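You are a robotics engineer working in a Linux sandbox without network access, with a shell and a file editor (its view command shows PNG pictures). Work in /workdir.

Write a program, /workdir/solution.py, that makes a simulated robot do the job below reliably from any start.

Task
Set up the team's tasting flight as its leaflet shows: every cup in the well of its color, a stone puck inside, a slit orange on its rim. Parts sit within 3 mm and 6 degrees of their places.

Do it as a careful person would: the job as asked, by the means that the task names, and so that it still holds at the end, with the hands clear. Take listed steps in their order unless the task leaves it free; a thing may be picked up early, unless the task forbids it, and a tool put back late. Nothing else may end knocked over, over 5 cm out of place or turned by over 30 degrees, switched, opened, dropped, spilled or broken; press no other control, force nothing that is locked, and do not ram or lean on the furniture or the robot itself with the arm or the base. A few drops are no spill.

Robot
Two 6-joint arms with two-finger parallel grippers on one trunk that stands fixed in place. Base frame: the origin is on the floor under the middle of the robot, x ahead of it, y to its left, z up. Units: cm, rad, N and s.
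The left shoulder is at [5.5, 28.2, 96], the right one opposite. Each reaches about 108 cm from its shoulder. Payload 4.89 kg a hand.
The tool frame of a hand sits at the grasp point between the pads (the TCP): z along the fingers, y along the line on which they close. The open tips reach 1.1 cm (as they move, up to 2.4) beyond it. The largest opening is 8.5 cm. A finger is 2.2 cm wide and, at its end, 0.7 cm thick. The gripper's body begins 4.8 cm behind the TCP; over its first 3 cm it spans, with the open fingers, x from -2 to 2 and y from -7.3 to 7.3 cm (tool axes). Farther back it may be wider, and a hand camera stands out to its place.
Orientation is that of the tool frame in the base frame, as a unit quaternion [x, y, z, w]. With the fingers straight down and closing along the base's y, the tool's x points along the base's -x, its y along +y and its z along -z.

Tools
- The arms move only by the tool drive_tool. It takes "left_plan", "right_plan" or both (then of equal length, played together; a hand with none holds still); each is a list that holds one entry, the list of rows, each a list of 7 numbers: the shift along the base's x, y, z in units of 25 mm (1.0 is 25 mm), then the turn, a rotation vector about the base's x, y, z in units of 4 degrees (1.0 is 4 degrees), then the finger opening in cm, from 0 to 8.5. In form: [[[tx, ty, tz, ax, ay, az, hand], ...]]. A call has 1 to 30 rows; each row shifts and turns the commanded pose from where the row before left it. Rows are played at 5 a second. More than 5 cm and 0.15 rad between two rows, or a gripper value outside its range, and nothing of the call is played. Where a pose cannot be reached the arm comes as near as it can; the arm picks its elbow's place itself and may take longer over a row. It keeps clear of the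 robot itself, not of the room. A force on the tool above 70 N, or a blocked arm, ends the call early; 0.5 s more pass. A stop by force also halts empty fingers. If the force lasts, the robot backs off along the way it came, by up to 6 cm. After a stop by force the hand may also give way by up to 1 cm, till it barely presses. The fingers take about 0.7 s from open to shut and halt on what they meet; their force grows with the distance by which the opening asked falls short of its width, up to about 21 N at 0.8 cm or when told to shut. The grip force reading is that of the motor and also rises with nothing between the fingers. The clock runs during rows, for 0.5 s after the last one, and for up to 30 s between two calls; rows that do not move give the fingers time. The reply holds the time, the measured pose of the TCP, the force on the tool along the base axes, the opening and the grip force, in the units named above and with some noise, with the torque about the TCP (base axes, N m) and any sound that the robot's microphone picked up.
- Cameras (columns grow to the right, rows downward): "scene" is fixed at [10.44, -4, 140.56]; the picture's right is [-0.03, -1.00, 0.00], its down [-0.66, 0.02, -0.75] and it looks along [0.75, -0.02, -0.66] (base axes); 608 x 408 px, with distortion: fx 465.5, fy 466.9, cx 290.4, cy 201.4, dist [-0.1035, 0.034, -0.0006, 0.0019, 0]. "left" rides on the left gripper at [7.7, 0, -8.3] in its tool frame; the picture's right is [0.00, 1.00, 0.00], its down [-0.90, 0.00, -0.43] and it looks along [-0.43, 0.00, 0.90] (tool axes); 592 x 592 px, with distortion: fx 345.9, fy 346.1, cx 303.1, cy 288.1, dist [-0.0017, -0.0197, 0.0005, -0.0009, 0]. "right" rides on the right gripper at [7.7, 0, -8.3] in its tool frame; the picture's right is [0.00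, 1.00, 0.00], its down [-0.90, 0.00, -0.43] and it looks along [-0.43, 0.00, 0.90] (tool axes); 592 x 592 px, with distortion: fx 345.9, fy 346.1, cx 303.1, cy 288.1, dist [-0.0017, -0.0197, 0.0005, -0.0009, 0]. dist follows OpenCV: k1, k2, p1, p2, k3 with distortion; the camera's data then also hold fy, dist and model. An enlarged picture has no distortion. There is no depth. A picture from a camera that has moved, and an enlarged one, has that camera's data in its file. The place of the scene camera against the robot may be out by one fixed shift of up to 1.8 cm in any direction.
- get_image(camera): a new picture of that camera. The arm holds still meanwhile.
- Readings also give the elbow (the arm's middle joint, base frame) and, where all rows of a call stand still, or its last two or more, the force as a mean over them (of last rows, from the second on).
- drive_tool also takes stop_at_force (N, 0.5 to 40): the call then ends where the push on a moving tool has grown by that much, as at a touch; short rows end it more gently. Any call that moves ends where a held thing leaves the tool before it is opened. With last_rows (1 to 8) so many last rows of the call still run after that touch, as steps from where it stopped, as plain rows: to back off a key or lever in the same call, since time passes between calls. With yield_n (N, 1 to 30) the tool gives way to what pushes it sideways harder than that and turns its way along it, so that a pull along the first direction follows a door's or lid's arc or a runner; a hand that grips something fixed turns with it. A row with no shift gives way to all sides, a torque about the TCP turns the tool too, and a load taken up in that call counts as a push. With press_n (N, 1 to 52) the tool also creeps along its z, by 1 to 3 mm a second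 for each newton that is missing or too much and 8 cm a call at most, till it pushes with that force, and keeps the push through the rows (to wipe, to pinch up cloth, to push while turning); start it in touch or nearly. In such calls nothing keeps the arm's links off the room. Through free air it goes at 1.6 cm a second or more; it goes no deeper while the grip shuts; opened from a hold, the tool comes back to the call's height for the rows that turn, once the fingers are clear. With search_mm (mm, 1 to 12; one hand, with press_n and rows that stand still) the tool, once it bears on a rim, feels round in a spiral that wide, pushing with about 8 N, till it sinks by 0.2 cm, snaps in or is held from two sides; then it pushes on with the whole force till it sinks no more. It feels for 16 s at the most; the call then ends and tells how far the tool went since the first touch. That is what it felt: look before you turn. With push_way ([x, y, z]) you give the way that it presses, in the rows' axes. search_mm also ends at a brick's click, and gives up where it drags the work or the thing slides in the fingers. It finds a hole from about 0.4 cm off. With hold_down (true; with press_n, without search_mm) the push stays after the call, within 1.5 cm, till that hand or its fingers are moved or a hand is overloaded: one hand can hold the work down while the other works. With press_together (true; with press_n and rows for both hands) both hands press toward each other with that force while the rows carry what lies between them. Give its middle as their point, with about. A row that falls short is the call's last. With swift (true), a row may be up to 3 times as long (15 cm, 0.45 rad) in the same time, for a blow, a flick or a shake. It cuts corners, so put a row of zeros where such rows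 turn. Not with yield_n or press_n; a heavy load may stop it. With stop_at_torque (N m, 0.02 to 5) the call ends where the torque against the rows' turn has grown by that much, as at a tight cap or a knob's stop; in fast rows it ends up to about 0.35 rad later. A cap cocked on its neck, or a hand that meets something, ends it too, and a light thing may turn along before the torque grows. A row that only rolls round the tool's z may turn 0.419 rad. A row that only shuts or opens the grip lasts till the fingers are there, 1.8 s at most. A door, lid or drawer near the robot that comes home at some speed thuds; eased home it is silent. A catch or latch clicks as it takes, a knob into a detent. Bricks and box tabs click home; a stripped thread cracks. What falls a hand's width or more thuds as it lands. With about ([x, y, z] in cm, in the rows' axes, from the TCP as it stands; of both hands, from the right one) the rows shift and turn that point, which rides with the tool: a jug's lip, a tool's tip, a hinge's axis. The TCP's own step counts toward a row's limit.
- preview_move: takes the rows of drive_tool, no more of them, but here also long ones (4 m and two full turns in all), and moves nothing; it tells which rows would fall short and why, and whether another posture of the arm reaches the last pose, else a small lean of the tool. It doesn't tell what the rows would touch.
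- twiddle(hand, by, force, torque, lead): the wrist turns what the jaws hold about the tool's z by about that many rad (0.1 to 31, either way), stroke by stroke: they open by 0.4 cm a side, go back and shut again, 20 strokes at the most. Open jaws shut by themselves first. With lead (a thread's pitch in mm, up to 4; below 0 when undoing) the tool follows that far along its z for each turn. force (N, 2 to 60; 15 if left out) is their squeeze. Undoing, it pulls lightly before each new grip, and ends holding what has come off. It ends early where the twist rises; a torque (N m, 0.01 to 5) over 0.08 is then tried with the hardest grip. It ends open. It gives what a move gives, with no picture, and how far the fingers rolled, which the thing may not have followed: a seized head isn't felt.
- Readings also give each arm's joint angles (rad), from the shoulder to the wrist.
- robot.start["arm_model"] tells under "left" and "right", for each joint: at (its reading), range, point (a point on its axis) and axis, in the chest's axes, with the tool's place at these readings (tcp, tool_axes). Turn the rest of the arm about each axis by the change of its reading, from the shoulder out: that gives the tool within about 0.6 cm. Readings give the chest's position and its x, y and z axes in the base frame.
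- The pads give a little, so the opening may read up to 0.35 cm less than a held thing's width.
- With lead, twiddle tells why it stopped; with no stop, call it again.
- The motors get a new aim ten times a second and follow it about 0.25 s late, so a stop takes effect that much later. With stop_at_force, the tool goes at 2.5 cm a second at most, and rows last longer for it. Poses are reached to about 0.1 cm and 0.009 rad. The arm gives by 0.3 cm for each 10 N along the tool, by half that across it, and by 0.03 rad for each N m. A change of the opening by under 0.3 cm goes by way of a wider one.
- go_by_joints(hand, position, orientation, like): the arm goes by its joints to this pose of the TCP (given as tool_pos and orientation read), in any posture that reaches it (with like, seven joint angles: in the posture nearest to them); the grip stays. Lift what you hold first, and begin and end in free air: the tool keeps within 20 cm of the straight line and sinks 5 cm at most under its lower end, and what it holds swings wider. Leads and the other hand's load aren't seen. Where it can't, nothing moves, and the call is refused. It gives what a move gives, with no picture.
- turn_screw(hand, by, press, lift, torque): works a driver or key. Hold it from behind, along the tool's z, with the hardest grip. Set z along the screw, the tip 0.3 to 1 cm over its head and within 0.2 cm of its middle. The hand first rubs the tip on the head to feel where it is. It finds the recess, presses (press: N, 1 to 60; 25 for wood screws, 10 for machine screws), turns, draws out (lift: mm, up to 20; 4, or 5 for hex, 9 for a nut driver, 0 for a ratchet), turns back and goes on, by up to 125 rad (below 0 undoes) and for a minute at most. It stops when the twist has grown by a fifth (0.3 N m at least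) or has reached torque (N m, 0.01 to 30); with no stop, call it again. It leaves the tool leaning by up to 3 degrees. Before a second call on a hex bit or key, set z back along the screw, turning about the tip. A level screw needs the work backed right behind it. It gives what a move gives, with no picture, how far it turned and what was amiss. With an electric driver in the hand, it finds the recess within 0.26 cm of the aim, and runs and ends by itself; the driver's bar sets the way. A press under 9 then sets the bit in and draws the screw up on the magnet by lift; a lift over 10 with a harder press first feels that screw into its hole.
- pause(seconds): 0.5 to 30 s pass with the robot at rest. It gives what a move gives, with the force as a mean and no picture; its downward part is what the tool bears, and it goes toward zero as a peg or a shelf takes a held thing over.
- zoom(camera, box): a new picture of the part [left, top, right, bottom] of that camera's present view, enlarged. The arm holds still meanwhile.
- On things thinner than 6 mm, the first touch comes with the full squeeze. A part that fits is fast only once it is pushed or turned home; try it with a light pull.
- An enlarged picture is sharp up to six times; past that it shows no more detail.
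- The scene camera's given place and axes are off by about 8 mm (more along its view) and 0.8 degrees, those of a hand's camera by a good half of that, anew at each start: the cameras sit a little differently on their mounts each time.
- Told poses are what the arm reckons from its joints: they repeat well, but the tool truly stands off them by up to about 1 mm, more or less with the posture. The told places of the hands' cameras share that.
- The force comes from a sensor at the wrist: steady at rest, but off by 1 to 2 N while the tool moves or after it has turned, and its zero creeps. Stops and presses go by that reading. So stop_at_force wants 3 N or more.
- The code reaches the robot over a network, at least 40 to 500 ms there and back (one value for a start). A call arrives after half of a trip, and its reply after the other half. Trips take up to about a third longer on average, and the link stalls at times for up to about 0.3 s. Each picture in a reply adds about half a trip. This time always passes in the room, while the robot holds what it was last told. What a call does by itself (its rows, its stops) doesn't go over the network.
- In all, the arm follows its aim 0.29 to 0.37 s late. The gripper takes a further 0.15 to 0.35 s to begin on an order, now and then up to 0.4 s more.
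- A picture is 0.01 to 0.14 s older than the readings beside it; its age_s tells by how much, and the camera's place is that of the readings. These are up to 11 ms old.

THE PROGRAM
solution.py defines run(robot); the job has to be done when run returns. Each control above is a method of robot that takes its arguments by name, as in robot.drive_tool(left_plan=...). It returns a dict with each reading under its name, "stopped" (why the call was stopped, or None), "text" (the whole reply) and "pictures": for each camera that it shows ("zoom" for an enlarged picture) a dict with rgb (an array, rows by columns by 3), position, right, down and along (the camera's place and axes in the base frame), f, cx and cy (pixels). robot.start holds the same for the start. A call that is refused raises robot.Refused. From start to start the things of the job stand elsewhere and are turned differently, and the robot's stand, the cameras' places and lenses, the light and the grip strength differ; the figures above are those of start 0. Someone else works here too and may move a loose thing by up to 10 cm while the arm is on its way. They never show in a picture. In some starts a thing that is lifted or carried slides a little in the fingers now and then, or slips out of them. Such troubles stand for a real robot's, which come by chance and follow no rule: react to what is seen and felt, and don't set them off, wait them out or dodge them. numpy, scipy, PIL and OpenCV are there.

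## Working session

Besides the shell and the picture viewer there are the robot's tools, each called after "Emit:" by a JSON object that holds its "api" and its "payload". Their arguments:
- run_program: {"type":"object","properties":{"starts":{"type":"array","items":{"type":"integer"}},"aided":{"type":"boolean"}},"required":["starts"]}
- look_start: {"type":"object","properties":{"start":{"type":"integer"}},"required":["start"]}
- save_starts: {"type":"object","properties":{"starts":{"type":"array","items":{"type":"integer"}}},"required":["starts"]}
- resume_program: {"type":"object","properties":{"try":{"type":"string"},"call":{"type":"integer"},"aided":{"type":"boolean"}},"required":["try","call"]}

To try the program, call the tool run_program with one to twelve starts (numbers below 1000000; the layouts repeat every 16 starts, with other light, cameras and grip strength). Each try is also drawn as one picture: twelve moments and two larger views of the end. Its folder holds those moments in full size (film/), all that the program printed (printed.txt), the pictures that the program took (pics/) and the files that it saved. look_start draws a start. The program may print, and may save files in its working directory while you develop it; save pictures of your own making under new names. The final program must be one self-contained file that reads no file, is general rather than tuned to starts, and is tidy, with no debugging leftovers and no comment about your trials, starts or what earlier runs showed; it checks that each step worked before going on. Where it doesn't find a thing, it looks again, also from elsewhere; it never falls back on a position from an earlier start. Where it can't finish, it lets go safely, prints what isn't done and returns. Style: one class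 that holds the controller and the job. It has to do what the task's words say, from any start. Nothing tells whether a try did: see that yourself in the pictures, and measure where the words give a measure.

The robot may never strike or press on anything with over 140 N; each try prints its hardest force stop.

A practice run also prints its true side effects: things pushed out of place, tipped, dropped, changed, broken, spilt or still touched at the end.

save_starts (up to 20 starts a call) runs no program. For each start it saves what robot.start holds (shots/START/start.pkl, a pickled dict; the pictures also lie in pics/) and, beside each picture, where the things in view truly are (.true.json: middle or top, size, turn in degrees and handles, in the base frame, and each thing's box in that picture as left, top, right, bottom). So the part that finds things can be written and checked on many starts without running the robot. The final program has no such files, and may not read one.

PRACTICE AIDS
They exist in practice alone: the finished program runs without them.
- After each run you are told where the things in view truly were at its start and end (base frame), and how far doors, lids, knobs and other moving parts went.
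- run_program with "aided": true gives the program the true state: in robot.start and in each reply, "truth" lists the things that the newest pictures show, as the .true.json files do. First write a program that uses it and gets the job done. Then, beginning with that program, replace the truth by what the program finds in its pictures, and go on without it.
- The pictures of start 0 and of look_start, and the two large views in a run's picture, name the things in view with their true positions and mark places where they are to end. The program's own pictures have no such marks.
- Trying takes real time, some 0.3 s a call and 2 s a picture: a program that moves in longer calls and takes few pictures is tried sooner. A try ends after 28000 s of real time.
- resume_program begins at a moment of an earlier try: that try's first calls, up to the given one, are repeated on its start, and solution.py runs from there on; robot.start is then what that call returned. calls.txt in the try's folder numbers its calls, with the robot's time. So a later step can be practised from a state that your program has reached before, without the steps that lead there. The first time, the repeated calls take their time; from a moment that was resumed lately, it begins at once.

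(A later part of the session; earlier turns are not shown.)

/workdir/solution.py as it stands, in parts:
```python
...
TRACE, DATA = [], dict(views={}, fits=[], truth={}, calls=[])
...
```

View /tmp/m1.png

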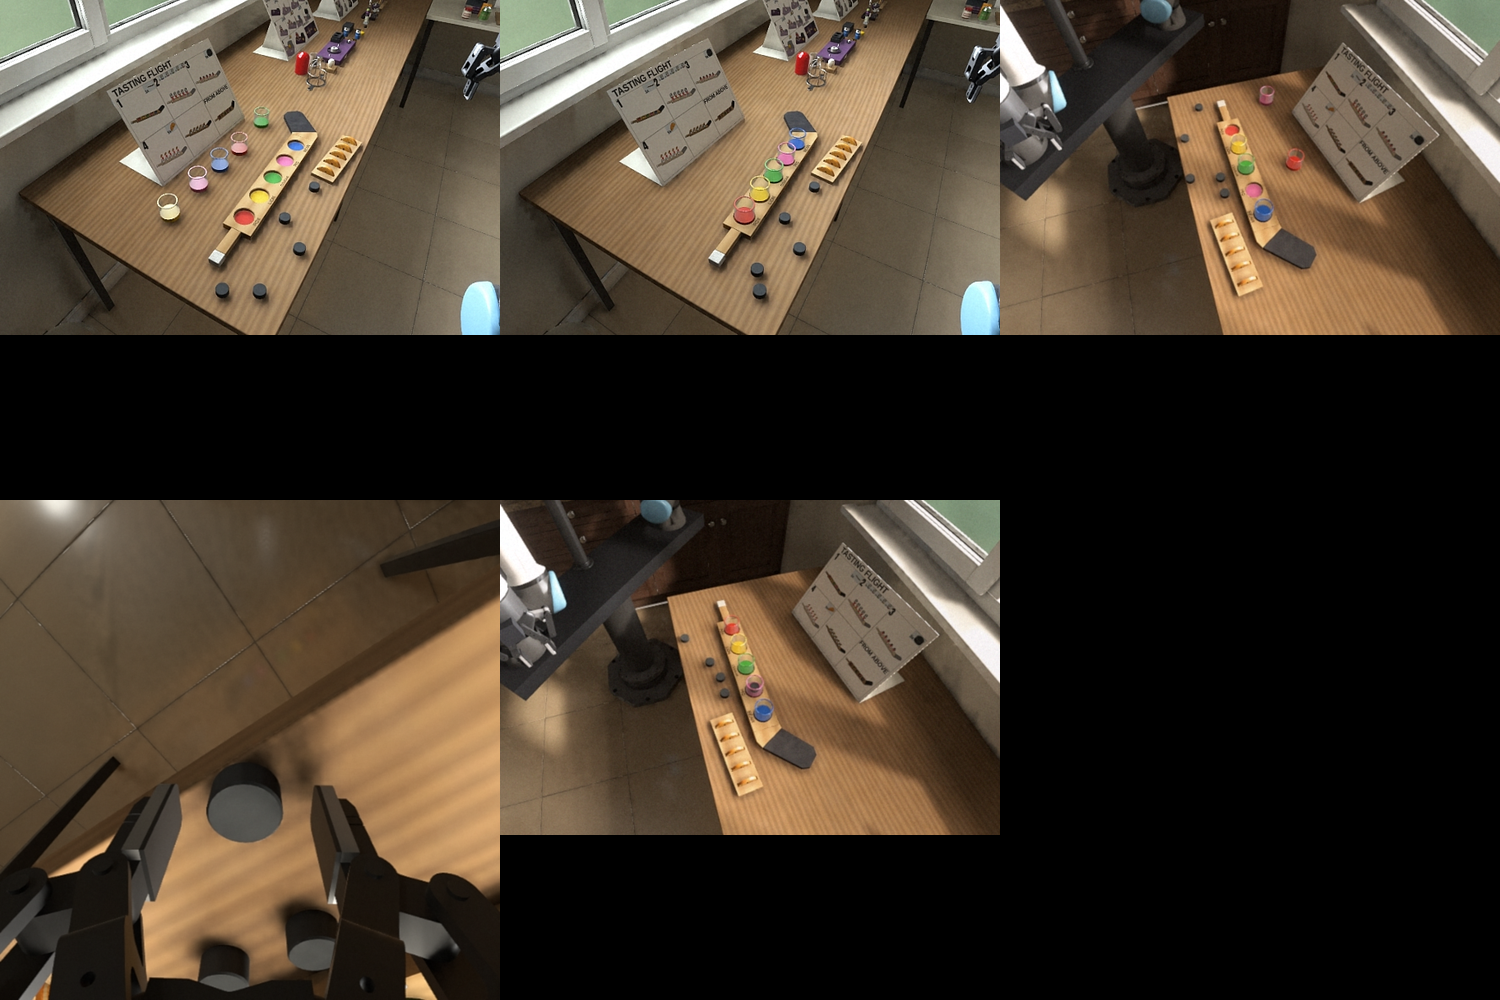

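Emit:
{"api": "run_program", "payload": {"starts": [160,161,162,163,164,165,166,167], "aided": true}}

```text
start 160: the program ran to its end; ended at 1854 s after 728 calls; force stops 0; side effects: none; picture: runs/035_start160/film.png
truly, at the start (base frame, cm): red tasting cup middle [88.8, -3.8, 76.8], turned -42.0 degrees; chilling stone puck middle [50.0, -3.5, 74.8], turned 171.0 degrees; orange half-wheel middle [75.4, -32.5, 75.9], turned 46.0 degrees; yellow tasting cup middle [77.2, 21.5, 76.8], turned 43.0 degrees; chilling stone puck middle [53.2, -11.0, 74.8], turned 16.0 degrees; orange half-wheel middle [78.6, -35.6, 75.9], turned 46.0 degrees; green tasting cup middle [96.3, -9.1, 76.8], turned -104.0 degrees; chilling stone puck middle [71.4, -27.6, 74.8], turned 117.0 degrees; orange half-wheel middle [81.7, -38.7, 75.9], turned 46.0 degrees; pink tasting cup middle [77.1, 9.5, 76.8], turned 103.0 degrees; chilling stone puck middle [61.6, -18.7, 74.8], turned -47.0 degrees; orange half-wheel middle [84.8, -41.7, 75.9], turned 46.0 degrees; blue tasting cup middle [81.9, 1.4, 76.8], turned -39.0 degrees; chilling stone puck middle [68.8, -16.4, 74.8], turned -161.0 degrees; orange half-wheel middle [88.0, -44.8, 75.9], turned 46.0 degrees; hockey stick serving board middle [77.7, -9.7, 74.9], turned -45.0 degrees
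truly, at the end (base frame, cm): red tasting cup middle [62.3, 1.4, 77.7], turned -32.0 degrees; chilling stone puck middle [80.5, -16.5, 77.1], turned 161.0 degrees; orange half-wheel middle [64.8, 1.9, 80.3], turned 11.0 degrees; yellow tasting cup middle [68.4, -4.7, 77.7], turned 23.0 degrees; chilling stone puck middle [62.4, 1.3, 77.1], turned 25.0 degrees; orange half-wheel middle [82.7, -16.0, 80.3], turned 11.0 degrees; green tasting cup middle [74.2, -10.6, 77.7], turned -105.0 degrees; chilling stone puck middle [74.3, -10.6, 77.1], turned 133.0 degrees; orange half-wheel middle [88.5, -22.0, 80.3], turned 11.0 degrees; pink tasting cup middle [80.3, -16.6, 77.7], turned 83.0 degrees; chilling stone puck middle [68.4, -4.7, 77.1], turned -34.0 degrees; orange half-wheel middle [76.7, -10.2, 80.3], turned 11.0 degrees; blue tasting cup middle [86.1, -22.4, 77.7], turned -51.0 degrees; chilling stone puck middle [86.1, -22.4, 77.1], turned -173.0 degrees; orange half-wheel middle [70.8, -4.2, 80.3], turned 10.0 degrees
the right hand did not arrive (stopped in row 9 (right hand): the held thing left the tool; the commanded pose is now the measured one); looking again
the right hand did not arrive (the held thing left the tool); looking again
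the orange did not come up; looking again
the fingers did not come down on the orange; looking again
the right hand did not arrive (the held thing left the tool); looking again
a fallen orange had to be drawn clear; looking again
a fallen orange had to be drawn clear; looking again
the slice did not come up; looking again
the slice is not between the fingers
the right hand did not arrive (stopped in row 1 (right hand): the held thing left the tool; the commanded pose is now the measured one); looking again
the orange is not where it should be; looking again
The tasting flight is set up.
calls 728 time 1854.1

start 161: the program ran to its end; ended at 748 s after 361 calls; force stops 0; side effects: none; picture: runs/035_start161/film.png
truly, at the start (base frame, cm): red tasting cup middle [96.5, 2.3, 76.8], turned -131.0 degrees; chilling stone puck middle [66.2, -4.3, 74.8], turned -71.0 degrees; orange half-wheel middle [81.7, -24.3, 75.9], turned 52.0 degrees; yellow tasting cup middle [77.9, 22.0, 76.8], turned -65.0 degrees; chilling stone puck middle [57.2, 5.7, 74.8], turned 47.0 degrees; orange half-wheel middle [85.2, -27.0, 75.9], turned 52.0 degrees; green tasting cup middle [103.4, -2.1, 76.8], turned -27.0 degrees; chilling stone puck middle [64.3, -11.2, 74.8], turned -14.0 degrees; orange half-wheel middle [88.7, -29.7, 75.9], turned 52.0 degrees; pink tasting cup middle [86.2, 15.2, 76.8], turned -49.0 degrees; chilling stone puck middle [50.2, 8.9, 74.8], turned 72.0 degrees; orange half-wheel middle [92.2, -32.3, 75.9], turned 52.0 degrees; blue tasting cup middle [91.1, 8.9, 76.8], turned -23.0 degrees; chilling stone puck middle [73.2, -11.9, 74.8], turned 96.0 degrees; orange half-wheel middle [95.6, -35.0, 75.9], turned 52.0 degrees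; hockey stick serving board middle [84.8, -2.6, 74.9], turned -45.0 degrees
truly, at the end (base frame, cm): red tasting cup middle [69.5, 8.3, 77.7], turned -131.0 degrees; chilling stone puck middle [93.3, -15.5, 77.1], turned -81.0 degrees; orange half-wheel middle [83.8, -3.1, 80.3], turned 10.0 degrees; yellow tasting cup middle [75.4, 2.3, 77.7], turned -75.0 degrees; chilling stone puck middle [87.4, -9.5, 77.1], turned 25.0 degrees; orange half-wheel middle [77.8, 2.8, 80.3], turned -170.0 degrees; green tasting cup middle [81.3, -3.5, 77.7], turned -17.0 degrees; chilling stone puck middle [81.4, -3.5, 77.1], turned 10.0 degrees; orange half-wheel middle [71.9, 8.7, 80.3], turned -170.0 degrees; pink tasting cup middle [87.2, -9.6, 77.7], turned -58.0 degrees; chilling stone puck middle [69.6, 8.3, 77.1], turned 66.0 degrees; orange half-wheel middle [95.7, -15.0, 80.3], turned 10.0 degrees; blue tasting cup middle [93.3, -15.4, 77.7], turned -33.0 degrees; chilling stone puck middle [75.4, 2.4, 77.1], turned 103.0 degrees; orange half-wheel middle [89.7, -9.0, 80.3], turned 10.0 degrees
the left hand did not arrive (the held thing left the tool); looking again
the right hand did not arrive (the held thing left the tool); looking again
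The tasting flight is set up.
calls 361 time 747.6

start 162: the program ran to its end; ended at 850 s after 377 calls; force stops 0; side effects: none; picture: runs/035_start162/film.png
truly, at the start (base frame, cm): red tasting cup middle [86.4, -8.2, 76.8], turned -26.0 degrees; chilling stone puck middle [38.6, -0.1, 74.8], turned 51.0 degrees; orange half-wheel middle [69.0, -30.1, 75.9], turned 39.0 degrees; yellow tasting cup middle [65.5, 16.2, 76.8], turned 12.0 degrees; chilling stone puck middle [40.9, 7.7, 74.8], turned 85.0 degrees; orange half-wheel middle [71.8, -33.5, 75.9], turned 39.0 degrees; green tasting cup middle [98.5, -19.4, 76.8], turned 48.0 degrees; chilling stone puck middle [64.6, -24.4, 74.8], turned 150.0 degrees; orange half-wheel middle [74.6, -36.9, 75.9], turned 39.0 degrees; pink tasting cup middle [74.1, 7.0, 76.8], turned -139.0 degrees; chilling stone puck middle [46.5, -12.5, 74.8], turned 97.0 degrees; orange half-wheel middle [77.3, -40.4, 75.9], turned 39.0 degrees; blue tasting cup middle [80.4, -0.5, 76.8], turned -43.0 degrees; chilling stone puck middle [56.2, -12.4, 74.8], turned 81.0 degrees; orange half-wheel middle [80.1, -43.8, 75.9], turned 39.0 degrees; hockey stick serving board middle [74.2, -13.2, 74.9], turned -45.0 degrees
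truly, at the end (base frame, cm): red tasting cup middle [58.9, -2.2, 77.7], turned -16.0 degrees; chilling stone puck middle [64.9, -8.0, 77.1], turned 32.0 degrees; orange half-wheel middle [73.1, -13.6, 80.3], turned 10.0 degrees; yellow tasting cup middle [64.8, -8.1, 77.7], turned -7.0 degrees; chilling stone puck middle [59.0, -2.2, 77.1], turned 87.0 degrees; orange half-wheel middle [79.0, -19.6, 80.3], turned 10.0 degrees; green tasting cup middle [70.7, -14.1, 77.7], turned 57.0 degrees; chilling stone puck middle [82.6, -26.0, 77.1], turned -147.0 degrees; orange half-wheel middle [67.2, -7.7, 80.3], turned 10.0 degrees; pink tasting cup middle [76.6, -20.1, 77.7], turned -160.0 degrees; chilling stone puck middle [70.8, -14.0, 77.1], turned -170.0 degrees; orange half-wheel middle [85.0, -25.5, 80.3], turned 10.0 degrees; blue tasting cup middle [82.6, -26.0, 77.7], turned -63.0 degrees; chilling stone puck middle [76.7, -20.0, 77.1], turned 69.0 degrees; orange half-wheel middle [61.3, -1.8, 80.3], turned 9.0 degrees
the right hand did not arrive (the held thing left the tool); looking again
the puck did not come up; looking again
the right hand did not arrive (the held thing left the tool); looking again
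The tasting flight is set up.
calls 377 time 849.3

start 163: the program ran to its end; ended at 805 s after 371 calls; force stops 0; side effects: none; picture: runs/035_start163/film.png
truly, at the start (base frame, cm): red tasting cup middle [78.6, -14.1, 76.8], turned 7.0 degrees; chilling stone puck middle [71.1, -4.3, 74.8], turned 28.0 degrees; orange half-wheel middle [84.2, -21.5, 75.9], turned 47.0 degrees; yellow tasting cup middle [78.5, 25.3, 76.8], turned 71.0 degrees; chilling stone puck middle [63.2, 1.7, 74.8], turned -112.0 degrees; orange half-wheel middle [87.4, -24.5, 75.9], turned 47.0 degrees; green tasting cup middle [102.6, -1.1, 76.8], turned -104.0 degrees; chilling stone puck middle [55.6, 7.7, 74.8], turned 92.0 degrees; orange half-wheel middle [90.6, -27.5, 75.9], turned 47.0 degrees; pink tasting cup middle [85.2, 15.5, 76.8], turned -96.0 degrees; chilling stone puck middle [72.9, -9.9, 74.8], turned 41.0 degrees; orange half-wheel middle [93.8, -30.5, 75.9], turned 47.0 degrees; blue tasting cup middle [92.8, 8.0, 76.8], turned -67.0 degrees; chilling stone puck middle [72.9, -18.0, 74.8], turned -140.0 degrees; orange half-wheel middle [96.9, -33.6, 75.9], turned 47.0 degrees
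truly, at the end (base frame, cm): red tasting cup middle [69.5, 8.4, 77.7], turned 27.0 degrees; chilling stone puck middle [69.5, 8.4, 77.1], turned 40.0 degrees; orange half-wheel middle [71.9, 8.9, 80.3], turned 10.0 degrees; yellow tasting cup middle [75.4, 2.3, 77.7], turned 51.0 degrees; chilling stone puck middle [93.2, -15.4, 77.1], turned -130.0 degrees; orange half-wheel middle [77.7, 2.7, 80.3], turned 8.0 degrees; green tasting cup middle [81.2, -3.6, 77.7], turned -104.0 degrees; chilling stone puck middle [87.4, -9.5, 77.1], turned 69.0 degrees; orange half-wheel middle [89.8, -9.1, 80.3], turned 10.0 degrees; pink tasting cup middle [87.3, -9.5, 77.7], turned -106.0 degrees; chilling stone puck middle [75.6, 2.4, 77.1], turned 55.0 degrees; orange half-wheel middle [83.7, -3.1, 80.3], turned 10.0 degrees; blue tasting cup middle [93.2, -15.4, 77.7], turned -77.0 degrees; chilling stone puck middle [81.4, -3.5, 77.1], turned -128.0 degrees; orange half-wheel middle [95.7, -15.0, 80.3], turned 10.0 degrees
the right hand did not arrive (the held thing left the tool); looking again
the right hand did not arrive (the held thing left the tool); looking again
The tasting flight is set up.
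calls 371 time 805.4

start 164: the program ran to its end; ended at 1360 s after 555 calls; force stops 0; side effects: none; picture: runs/035_start164/film.png
truly, at the start (base frame, cm): red tasting cup middle [83.7, -4.3, 76.8], turned 13.0 degrees; chilling stone puck middle [48.5, 17.4, 74.8], turned -43.0 degrees; orange half-wheel middle [70.5, -32.2, 75.9], turned 52.0 degrees; yellow tasting cup middle [36.9, 0.5, 76.8], turned -56.0 degrees; chilling stone puck middle [61.6, 19.7, 74.8], turned -30.0 degrees; orange half-wheel middle [74.0, -34.9, 75.9], turned 52.0 degrees; green tasting cup middle [95.5, -16.4, 76.8], turned -106.0 degrees; chilling stone puck middle [62.9, -18.7, 74.8], turned 148.0 degrees; orange half-wheel middle [77.4, -37.7, 75.9], turned 52.0 degrees; pink tasting cup middle [50.9, -15.3, 76.8], turned -127.0 degrees; chilling stone puck middle [56.6, -20.5, 74.8], turned -61.0 degrees; orange half-wheel middle [80.9, -40.4, 75.9], turned 52.0 degrees; blue tasting cup middle [74.7, 7.8, 76.8], turned 17.0 degrees; chilling stone puck middle [67.1, -24.0, 74.8], turned 29.0 degrees; orange half-wheel middle [84.4, -43.1, 75.9], turned 52.0 degrees; hockey stick serving board middle [74.2, -13.2, 74.9], turned -45.0 degrees
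truly, at the end (base frame, cm): red tasting cup middle [58.9, -2.2, 77.7], turned 23.0 degrees; chilling stone puck middle [70.7, -14.1, 77.1], turned -63.0 degrees; orange half-wheel middle [79.1, -19.7, 80.3], turned 9.0 degrees; yellow tasting cup middle [64.7, -8.3, 77.7], turned -46.0 degrees; chilling stone puck middle [59.0, -2.1, 77.1], turned -48.0 degrees; orange half-wheel middle [61.3, -1.7, 80.3], turned 10.0 degrees; green tasting cup middle [70.7, -14.1, 77.7], turned -106.0 degrees; chilling stone puck middle [82.6, -26.0, 77.1], turned 127.0 degrees; orange half-wheel middle [73.1, -13.6, 80.3], turned 10.0 degrees; pink tasting cup middle [76.7, -20.1, 77.7], turned -138.0 degrees; chilling stone puck middle [64.8, -8.3, 77.1], turned -57.0 degrees; orange half-wheel middle [85.0, -25.5, 80.3], turned 10.0 degrees; blue tasting cup middle [82.6, -26.0, 77.7], turned -2.0 degrees; chilling stone puck middle [76.8, -20.1, 77.1], turned 25.0 degrees; orange half-wheel middle [79.1, -23.7, 76.1], turned 40.0 degrees
the right hand did not arrive (the held thing left the tool); looking again
the right hand did not arrive (the held thing left the tool); looking again
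the fingers cannot get at the slice; looking again
the fingers cannot get at the slice; looking again
the fingers cannot get at the slice; looking again
the fingers cannot get at the slice; looking again
the fingers cannot get at the slice; looking again
the fingers cannot get at the slice; looking again
the fingers cannot get at the slice; looking again
the fingers cannot get at the slice; looking again
Not done: the orange of the yellow well is not in its place
calls 555 time 1359.8

start 165: the program ran to its end; ended at 12467 s after 3074 calls; force stops 0; side effects: none; picture: runs/035_start165/film.png
truly, at the start (base frame, cm): red tasting cup middle [80.6, 2.0, 76.8], turned -26.0 degrees; chilling stone puck middle [45.5, 5.6, 74.8], turned -66.0 degrees; orange half-wheel middle [77.6, -30.7, 75.9], turned 50.0 degrees; yellow tasting cup middle [48.5, 0.0, 76.8], turned -46.0 degrees; chilling stone puck middle [49.3, -9.4, 74.8], turned -131.0 degrees; orange half-wheel middle [81.0, -33.5, 75.9], turned 50.0 degrees; green tasting cup middle [91.7, -6.4, 76.8], turned -130.0 degrees; chilling stone puck middle [60.1, -22.4, 74.8], turned 57.0 degrees; orange half-wheel middle [84.4, -36.4, 75.9], turned 50.0 degrees; pink tasting cup middle [66.3, 21.5, 76.8], turned 128.0 degrees; chilling stone puck middle [72.6, -21.6, 74.8], turned 101.0 degrees; orange half-wheel middle [87.7, -39.2, 75.9], turned 50.0 degrees; blue tasting cup middle [58.6, -11.7, 76.8], turned -165.0 degrees; chilling stone puck middle [68.5, -17.2, 74.8], turned -84.0 degrees; orange half-wheel middle [91.1, -42.0, 75.9], turned 50.0 degrees; hockey stick serving board middle [77.7, -9.7, 74.9], turned -45.0 degrees
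truly, at the end (base frame, cm): red tasting cup middle [62.4, 1.3, 77.7], turned -39.0 degrees; chilling stone puck middle [80.8, -16.1, 77.1], turned -112.0 degrees; orange half-wheel middle [67.7, -4.8, 79.6], turned -162.0 degrees; yellow tasting cup middle [68.2, -4.7, 77.7], turned -45.0 degrees; chilling stone puck middle [86.0, -22.5, 77.1], turned -141.0 degrees; orange half-wheel middle [75.4, -21.1, 74.3], turned 153.0 degrees; green tasting cup middle [74.2, -10.6, 77.7], turned -115.0 degrees; chilling stone puck middle [62.4, 1.4, 77.1], turned 78.0 degrees; orange half-wheel middle [79.6, -16.1, 79.7], turned 26.0 degrees; pink tasting cup middle [80.1, -16.5, 77.7], turned 61.0 degrees; chilling stone puck middle [73.5, -10.4, 77.1], turned 119.0 degrees; orange half-wheel middle [73.5, -8.3, 80.3], turned 120.0 degrees; blue tasting cup middle [86.1, -22.5, 77.7], turned -175.0 degrees; chilling stone puck middle [67.5, -4.9, 77.1], turned -64.0 degrees; orange half-wheel middle [64.9, 1.8, 80.3], turned -170.0 degrees
the right hand did not arrive (the held thing left the tool); looking again
the right hand did not arrive (the held thing left the tool); looking again
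no puck is found within reach; looking again
no puck is found within reach; looking again
the puck is not between the fingers; looking again
no puck is found within reach; looking again
the slice is not between the fingers; looking again
row 1 steps farther than a row can; nothing moved; looking again
the fingers did not come down on the orange; looking again
the placed orange is not where it should be; looking again
the fingers did not come down on the puck; looking again
the fingers did not come down on the puck; looking again
the fingers did not come down on the puck; looking again
the fingers did not come down on the puck; looking again
the fingers did not come down on the puck; looking again
the fingers did not come down on the puck; looking again
the fingers did not come down on the puck; looking again
the fingers did not come down on the puck; looking again
the fingers did not come down on the puck; looking again
the fingers did not come down on the orange; looking again
a fallen orange had to be drawn clear; looking again
row 1 steps farther than a row can; nothing moved; looking again
the fingers did not come down on the orange; looking again
the fingers did not come down on the orange; looking again
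Not done: the puck of the pink well is not in its place; the orange of the yellow well is not in its place; the orange of the green well is not in its place; the orange of the pink well is not in its place; the orange of the blue well is not in its place; the puck of the yellow well is not flat in the middle of its cup; the puck of the green well is not flat in the middle of its cup; the finished flight was not checked
calls 3072 time 12466.6

start 166: the program ran to its end; ended at 753 s after 414 calls; force stops 0; side effects: none; picture: runs/035_start166/film.png
truly, at the start (base frame, cm): red tasting cup middle [85.0, -6.5, 76.8], turned -23.0 degrees; chilling stone puck middle [53.8, -13.5, 74.8], turned -162.0 degrees; orange half-wheel middle [75.1, -33.3, 75.9], turned 45.0 degrees; yellow tasting cup middle [39.6, 8.8, 76.8], turned 6.0 degrees; chilling stone puck middle [47.0, -3.0, 74.8], turned 178.0 degrees; orange half-wheel middle [78.2, -36.5, 75.9], turned 45.0 degrees; green tasting cup middle [92.7, -12.9, 76.8], turned -32.0 degrees; chilling stone puck middle [71.4, 9.6, 74.8], turned 60.0 degrees; orange half-wheel middle [81.3, -39.6, 75.9], turned 45.0 degrees; pink tasting cup middle [80.1, 3.3, 76.8], turned -78.0 degrees; chilling stone puck middle [72.0, -40.5, 74.8], turned 177.0 degrees; orange half-wheel middle [84.4, -42.7, 75.9], turned 45.0 degrees; blue tasting cup middle [66.9, -27.1, 76.8], turned -47.0 degrees; chilling stone puck middle [51.9, -7.6, 74.8], turned -130.0 degrees; orange half-wheel middle [87.5, -45.9, 75.9], turned 45.0 degrees; hockey stick serving board middle [74.2, -13.2, 74.9], turned -45.0 degrees
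truly, at the end (base frame, cm): red tasting cup middle [58.8, -2.3, 77.7], turned -13.0 degrees; chilling stone puck middle [59.0, -2.3, 77.1], turned -154.0 degrees; orange half-wheel middle [85.0, -25.6, 80.3], turned 10.0 degrees; yellow tasting cup middle [64.7, -8.2, 77.7], turned 6.0 degrees; chilling stone puck middle [64.8, -8.1, 77.1], turned 174.0 degrees; orange half-wheel middle [67.1, -7.8, 80.3], turned 10.0 degrees; green tasting cup middle [70.6, -14.2, 77.7], turned -35.0 degrees; chilling stone puck middle [76.9, -20.1, 77.1], turned 37.0 degrees; orange half-wheel middle [79.2, -19.6, 80.3], turned 10.0 degrees; pink tasting cup middle [76.7, -20.0, 77.7], turned -89.0 degrees; chilling stone puck middle [82.7, -26.0, 77.1], turned -175.0 degrees; orange half-wheel middle [73.1, -13.7, 80.3], turned 10.0 degrees; blue tasting cup middle [82.6, -26.0, 77.7], turned -47.0 degrees; chilling stone puck middle [70.8, -14.1, 77.1], turned -138.0 degrees; orange half-wheel middle [61.3, -1.9, 80.3], turned 10.0 degrees
the right hand did not arrive (the held thing left the tool); looking again
the left hand did not arrive (the held thing left the tool); looking again
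The tasting flight is set up.
calls 414 time 753.3

start 167: the program ran to its end; ended at 4308 s after 1043 calls; force stops 0; side effects: none; picture: runs/035_start167/film.png
truly, at the start (base frame, cm): red tasting cup middle [90.5, -2.5, 76.8], turned 128.0 degrees; chilling stone puck middle [52.9, 20.6, 74.8], turned 19.0 degrees; orange half-wheel middle [80.2, -31.5, 75.9], turned 44.0 degrees; yellow tasting cup middle [50.7, -0.6, 76.8], turned -22.0 degrees; chilling stone puck middle [50.1, 15.6, 74.8], turned -146.0 degrees; orange half-wheel middle [83.3, -34.6, 75.9], turned 44.0 degrees; green tasting cup middle [97.2, -5.9, 76.8], turned 48.0 degrees; chilling stone puck middle [64.9, -14.0, 74.8], turned -76.0 degrees; orange half-wheel middle [86.3, -37.8, 75.9], turned 44.0 degrees; pink tasting cup middle [76.0, 9.4, 76.8], turned -59.0 degrees; chilling stone puck middle [45.5, 5.9, 74.8], turned -6.0 degrees; orange half-wheel middle [89.4, -41.0, 75.9], turned 44.0 degrees; blue tasting cup middle [84.5, 5.0, 76.8], turned 19.0 degrees; chilling stone puck middle [69.5, -19.0, 74.8], turned -171.0 degrees; orange half-wheel middle [92.4, -44.1, 75.9], turned 44.0 degrees; hockey stick serving board middle [77.7, -9.7, 74.9], turned -45.0 degrees
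truly, at the end (base frame, cm): red tasting cup middle [62.4, 1.3, 77.7], turned 128.0 degrees; chilling stone puck middle [68.4, -4.6, 77.1], turned 2.0 degrees; orange half-wheel middle [82.6, -16.0, 80.3], turned 10.0 degrees; yellow tasting cup middle [68.3, -4.6, 77.7], turned -22.0 degrees; chilling stone puck middle [86.1, -22.5, 77.1], turned 175.0 degrees; orange half-wheel middle [86.0, -22.1, 79.6], turned 62.0 degrees; green tasting cup middle [74.2, -10.5, 77.7], turned 48.0 degrees; chilling stone puck middle [74.2, -10.5, 77.1], turned -89.0 degrees; orange half-wheel middle [76.7, -10.1, 80.3], turned 10.0 degrees; pink tasting cup middle [80.1, -16.5, 77.7], turned -79.0 degrees; chilling stone puck middle [62.6, 1.3, 77.1], turned -20.0 degrees; orange half-wheel middle [70.7, -4.2, 80.3], turned 9.0 degrees; blue tasting cup middle [86.1, -22.5, 77.7], turned -1.0 degrees; chilling stone puck middle [80.2, -16.4, 77.1], turned -172.0 degrees; orange half-wheel middle [64.9, 1.7, 80.3], turned -170.0 degrees
the right hand did not arrive (the held thing left the tool); looking again
the fingers did not come down on the orange; looking again
no puck is found within reach; looking again
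the puck is not between the fingers; looking again
no puck is found within reach; looking again
no puck is found within reach; looking again
Not done: the puck of the blue well is not in its place; the orange of the blue well is not in its place
calls 1043 time 4308.2
```

```bash
cd /workdir && cp runs/034_start210/solution.py solution.py && cmp solution.py /tmp/solution_final_v2.py && python3 -m py_compile solution.py && grep -c "Clumsy\|TRACE\|truth" solution.py; tail -3 solution.py
```

```text
0

def run(robot):
    TastingFlight(robot).work()
```

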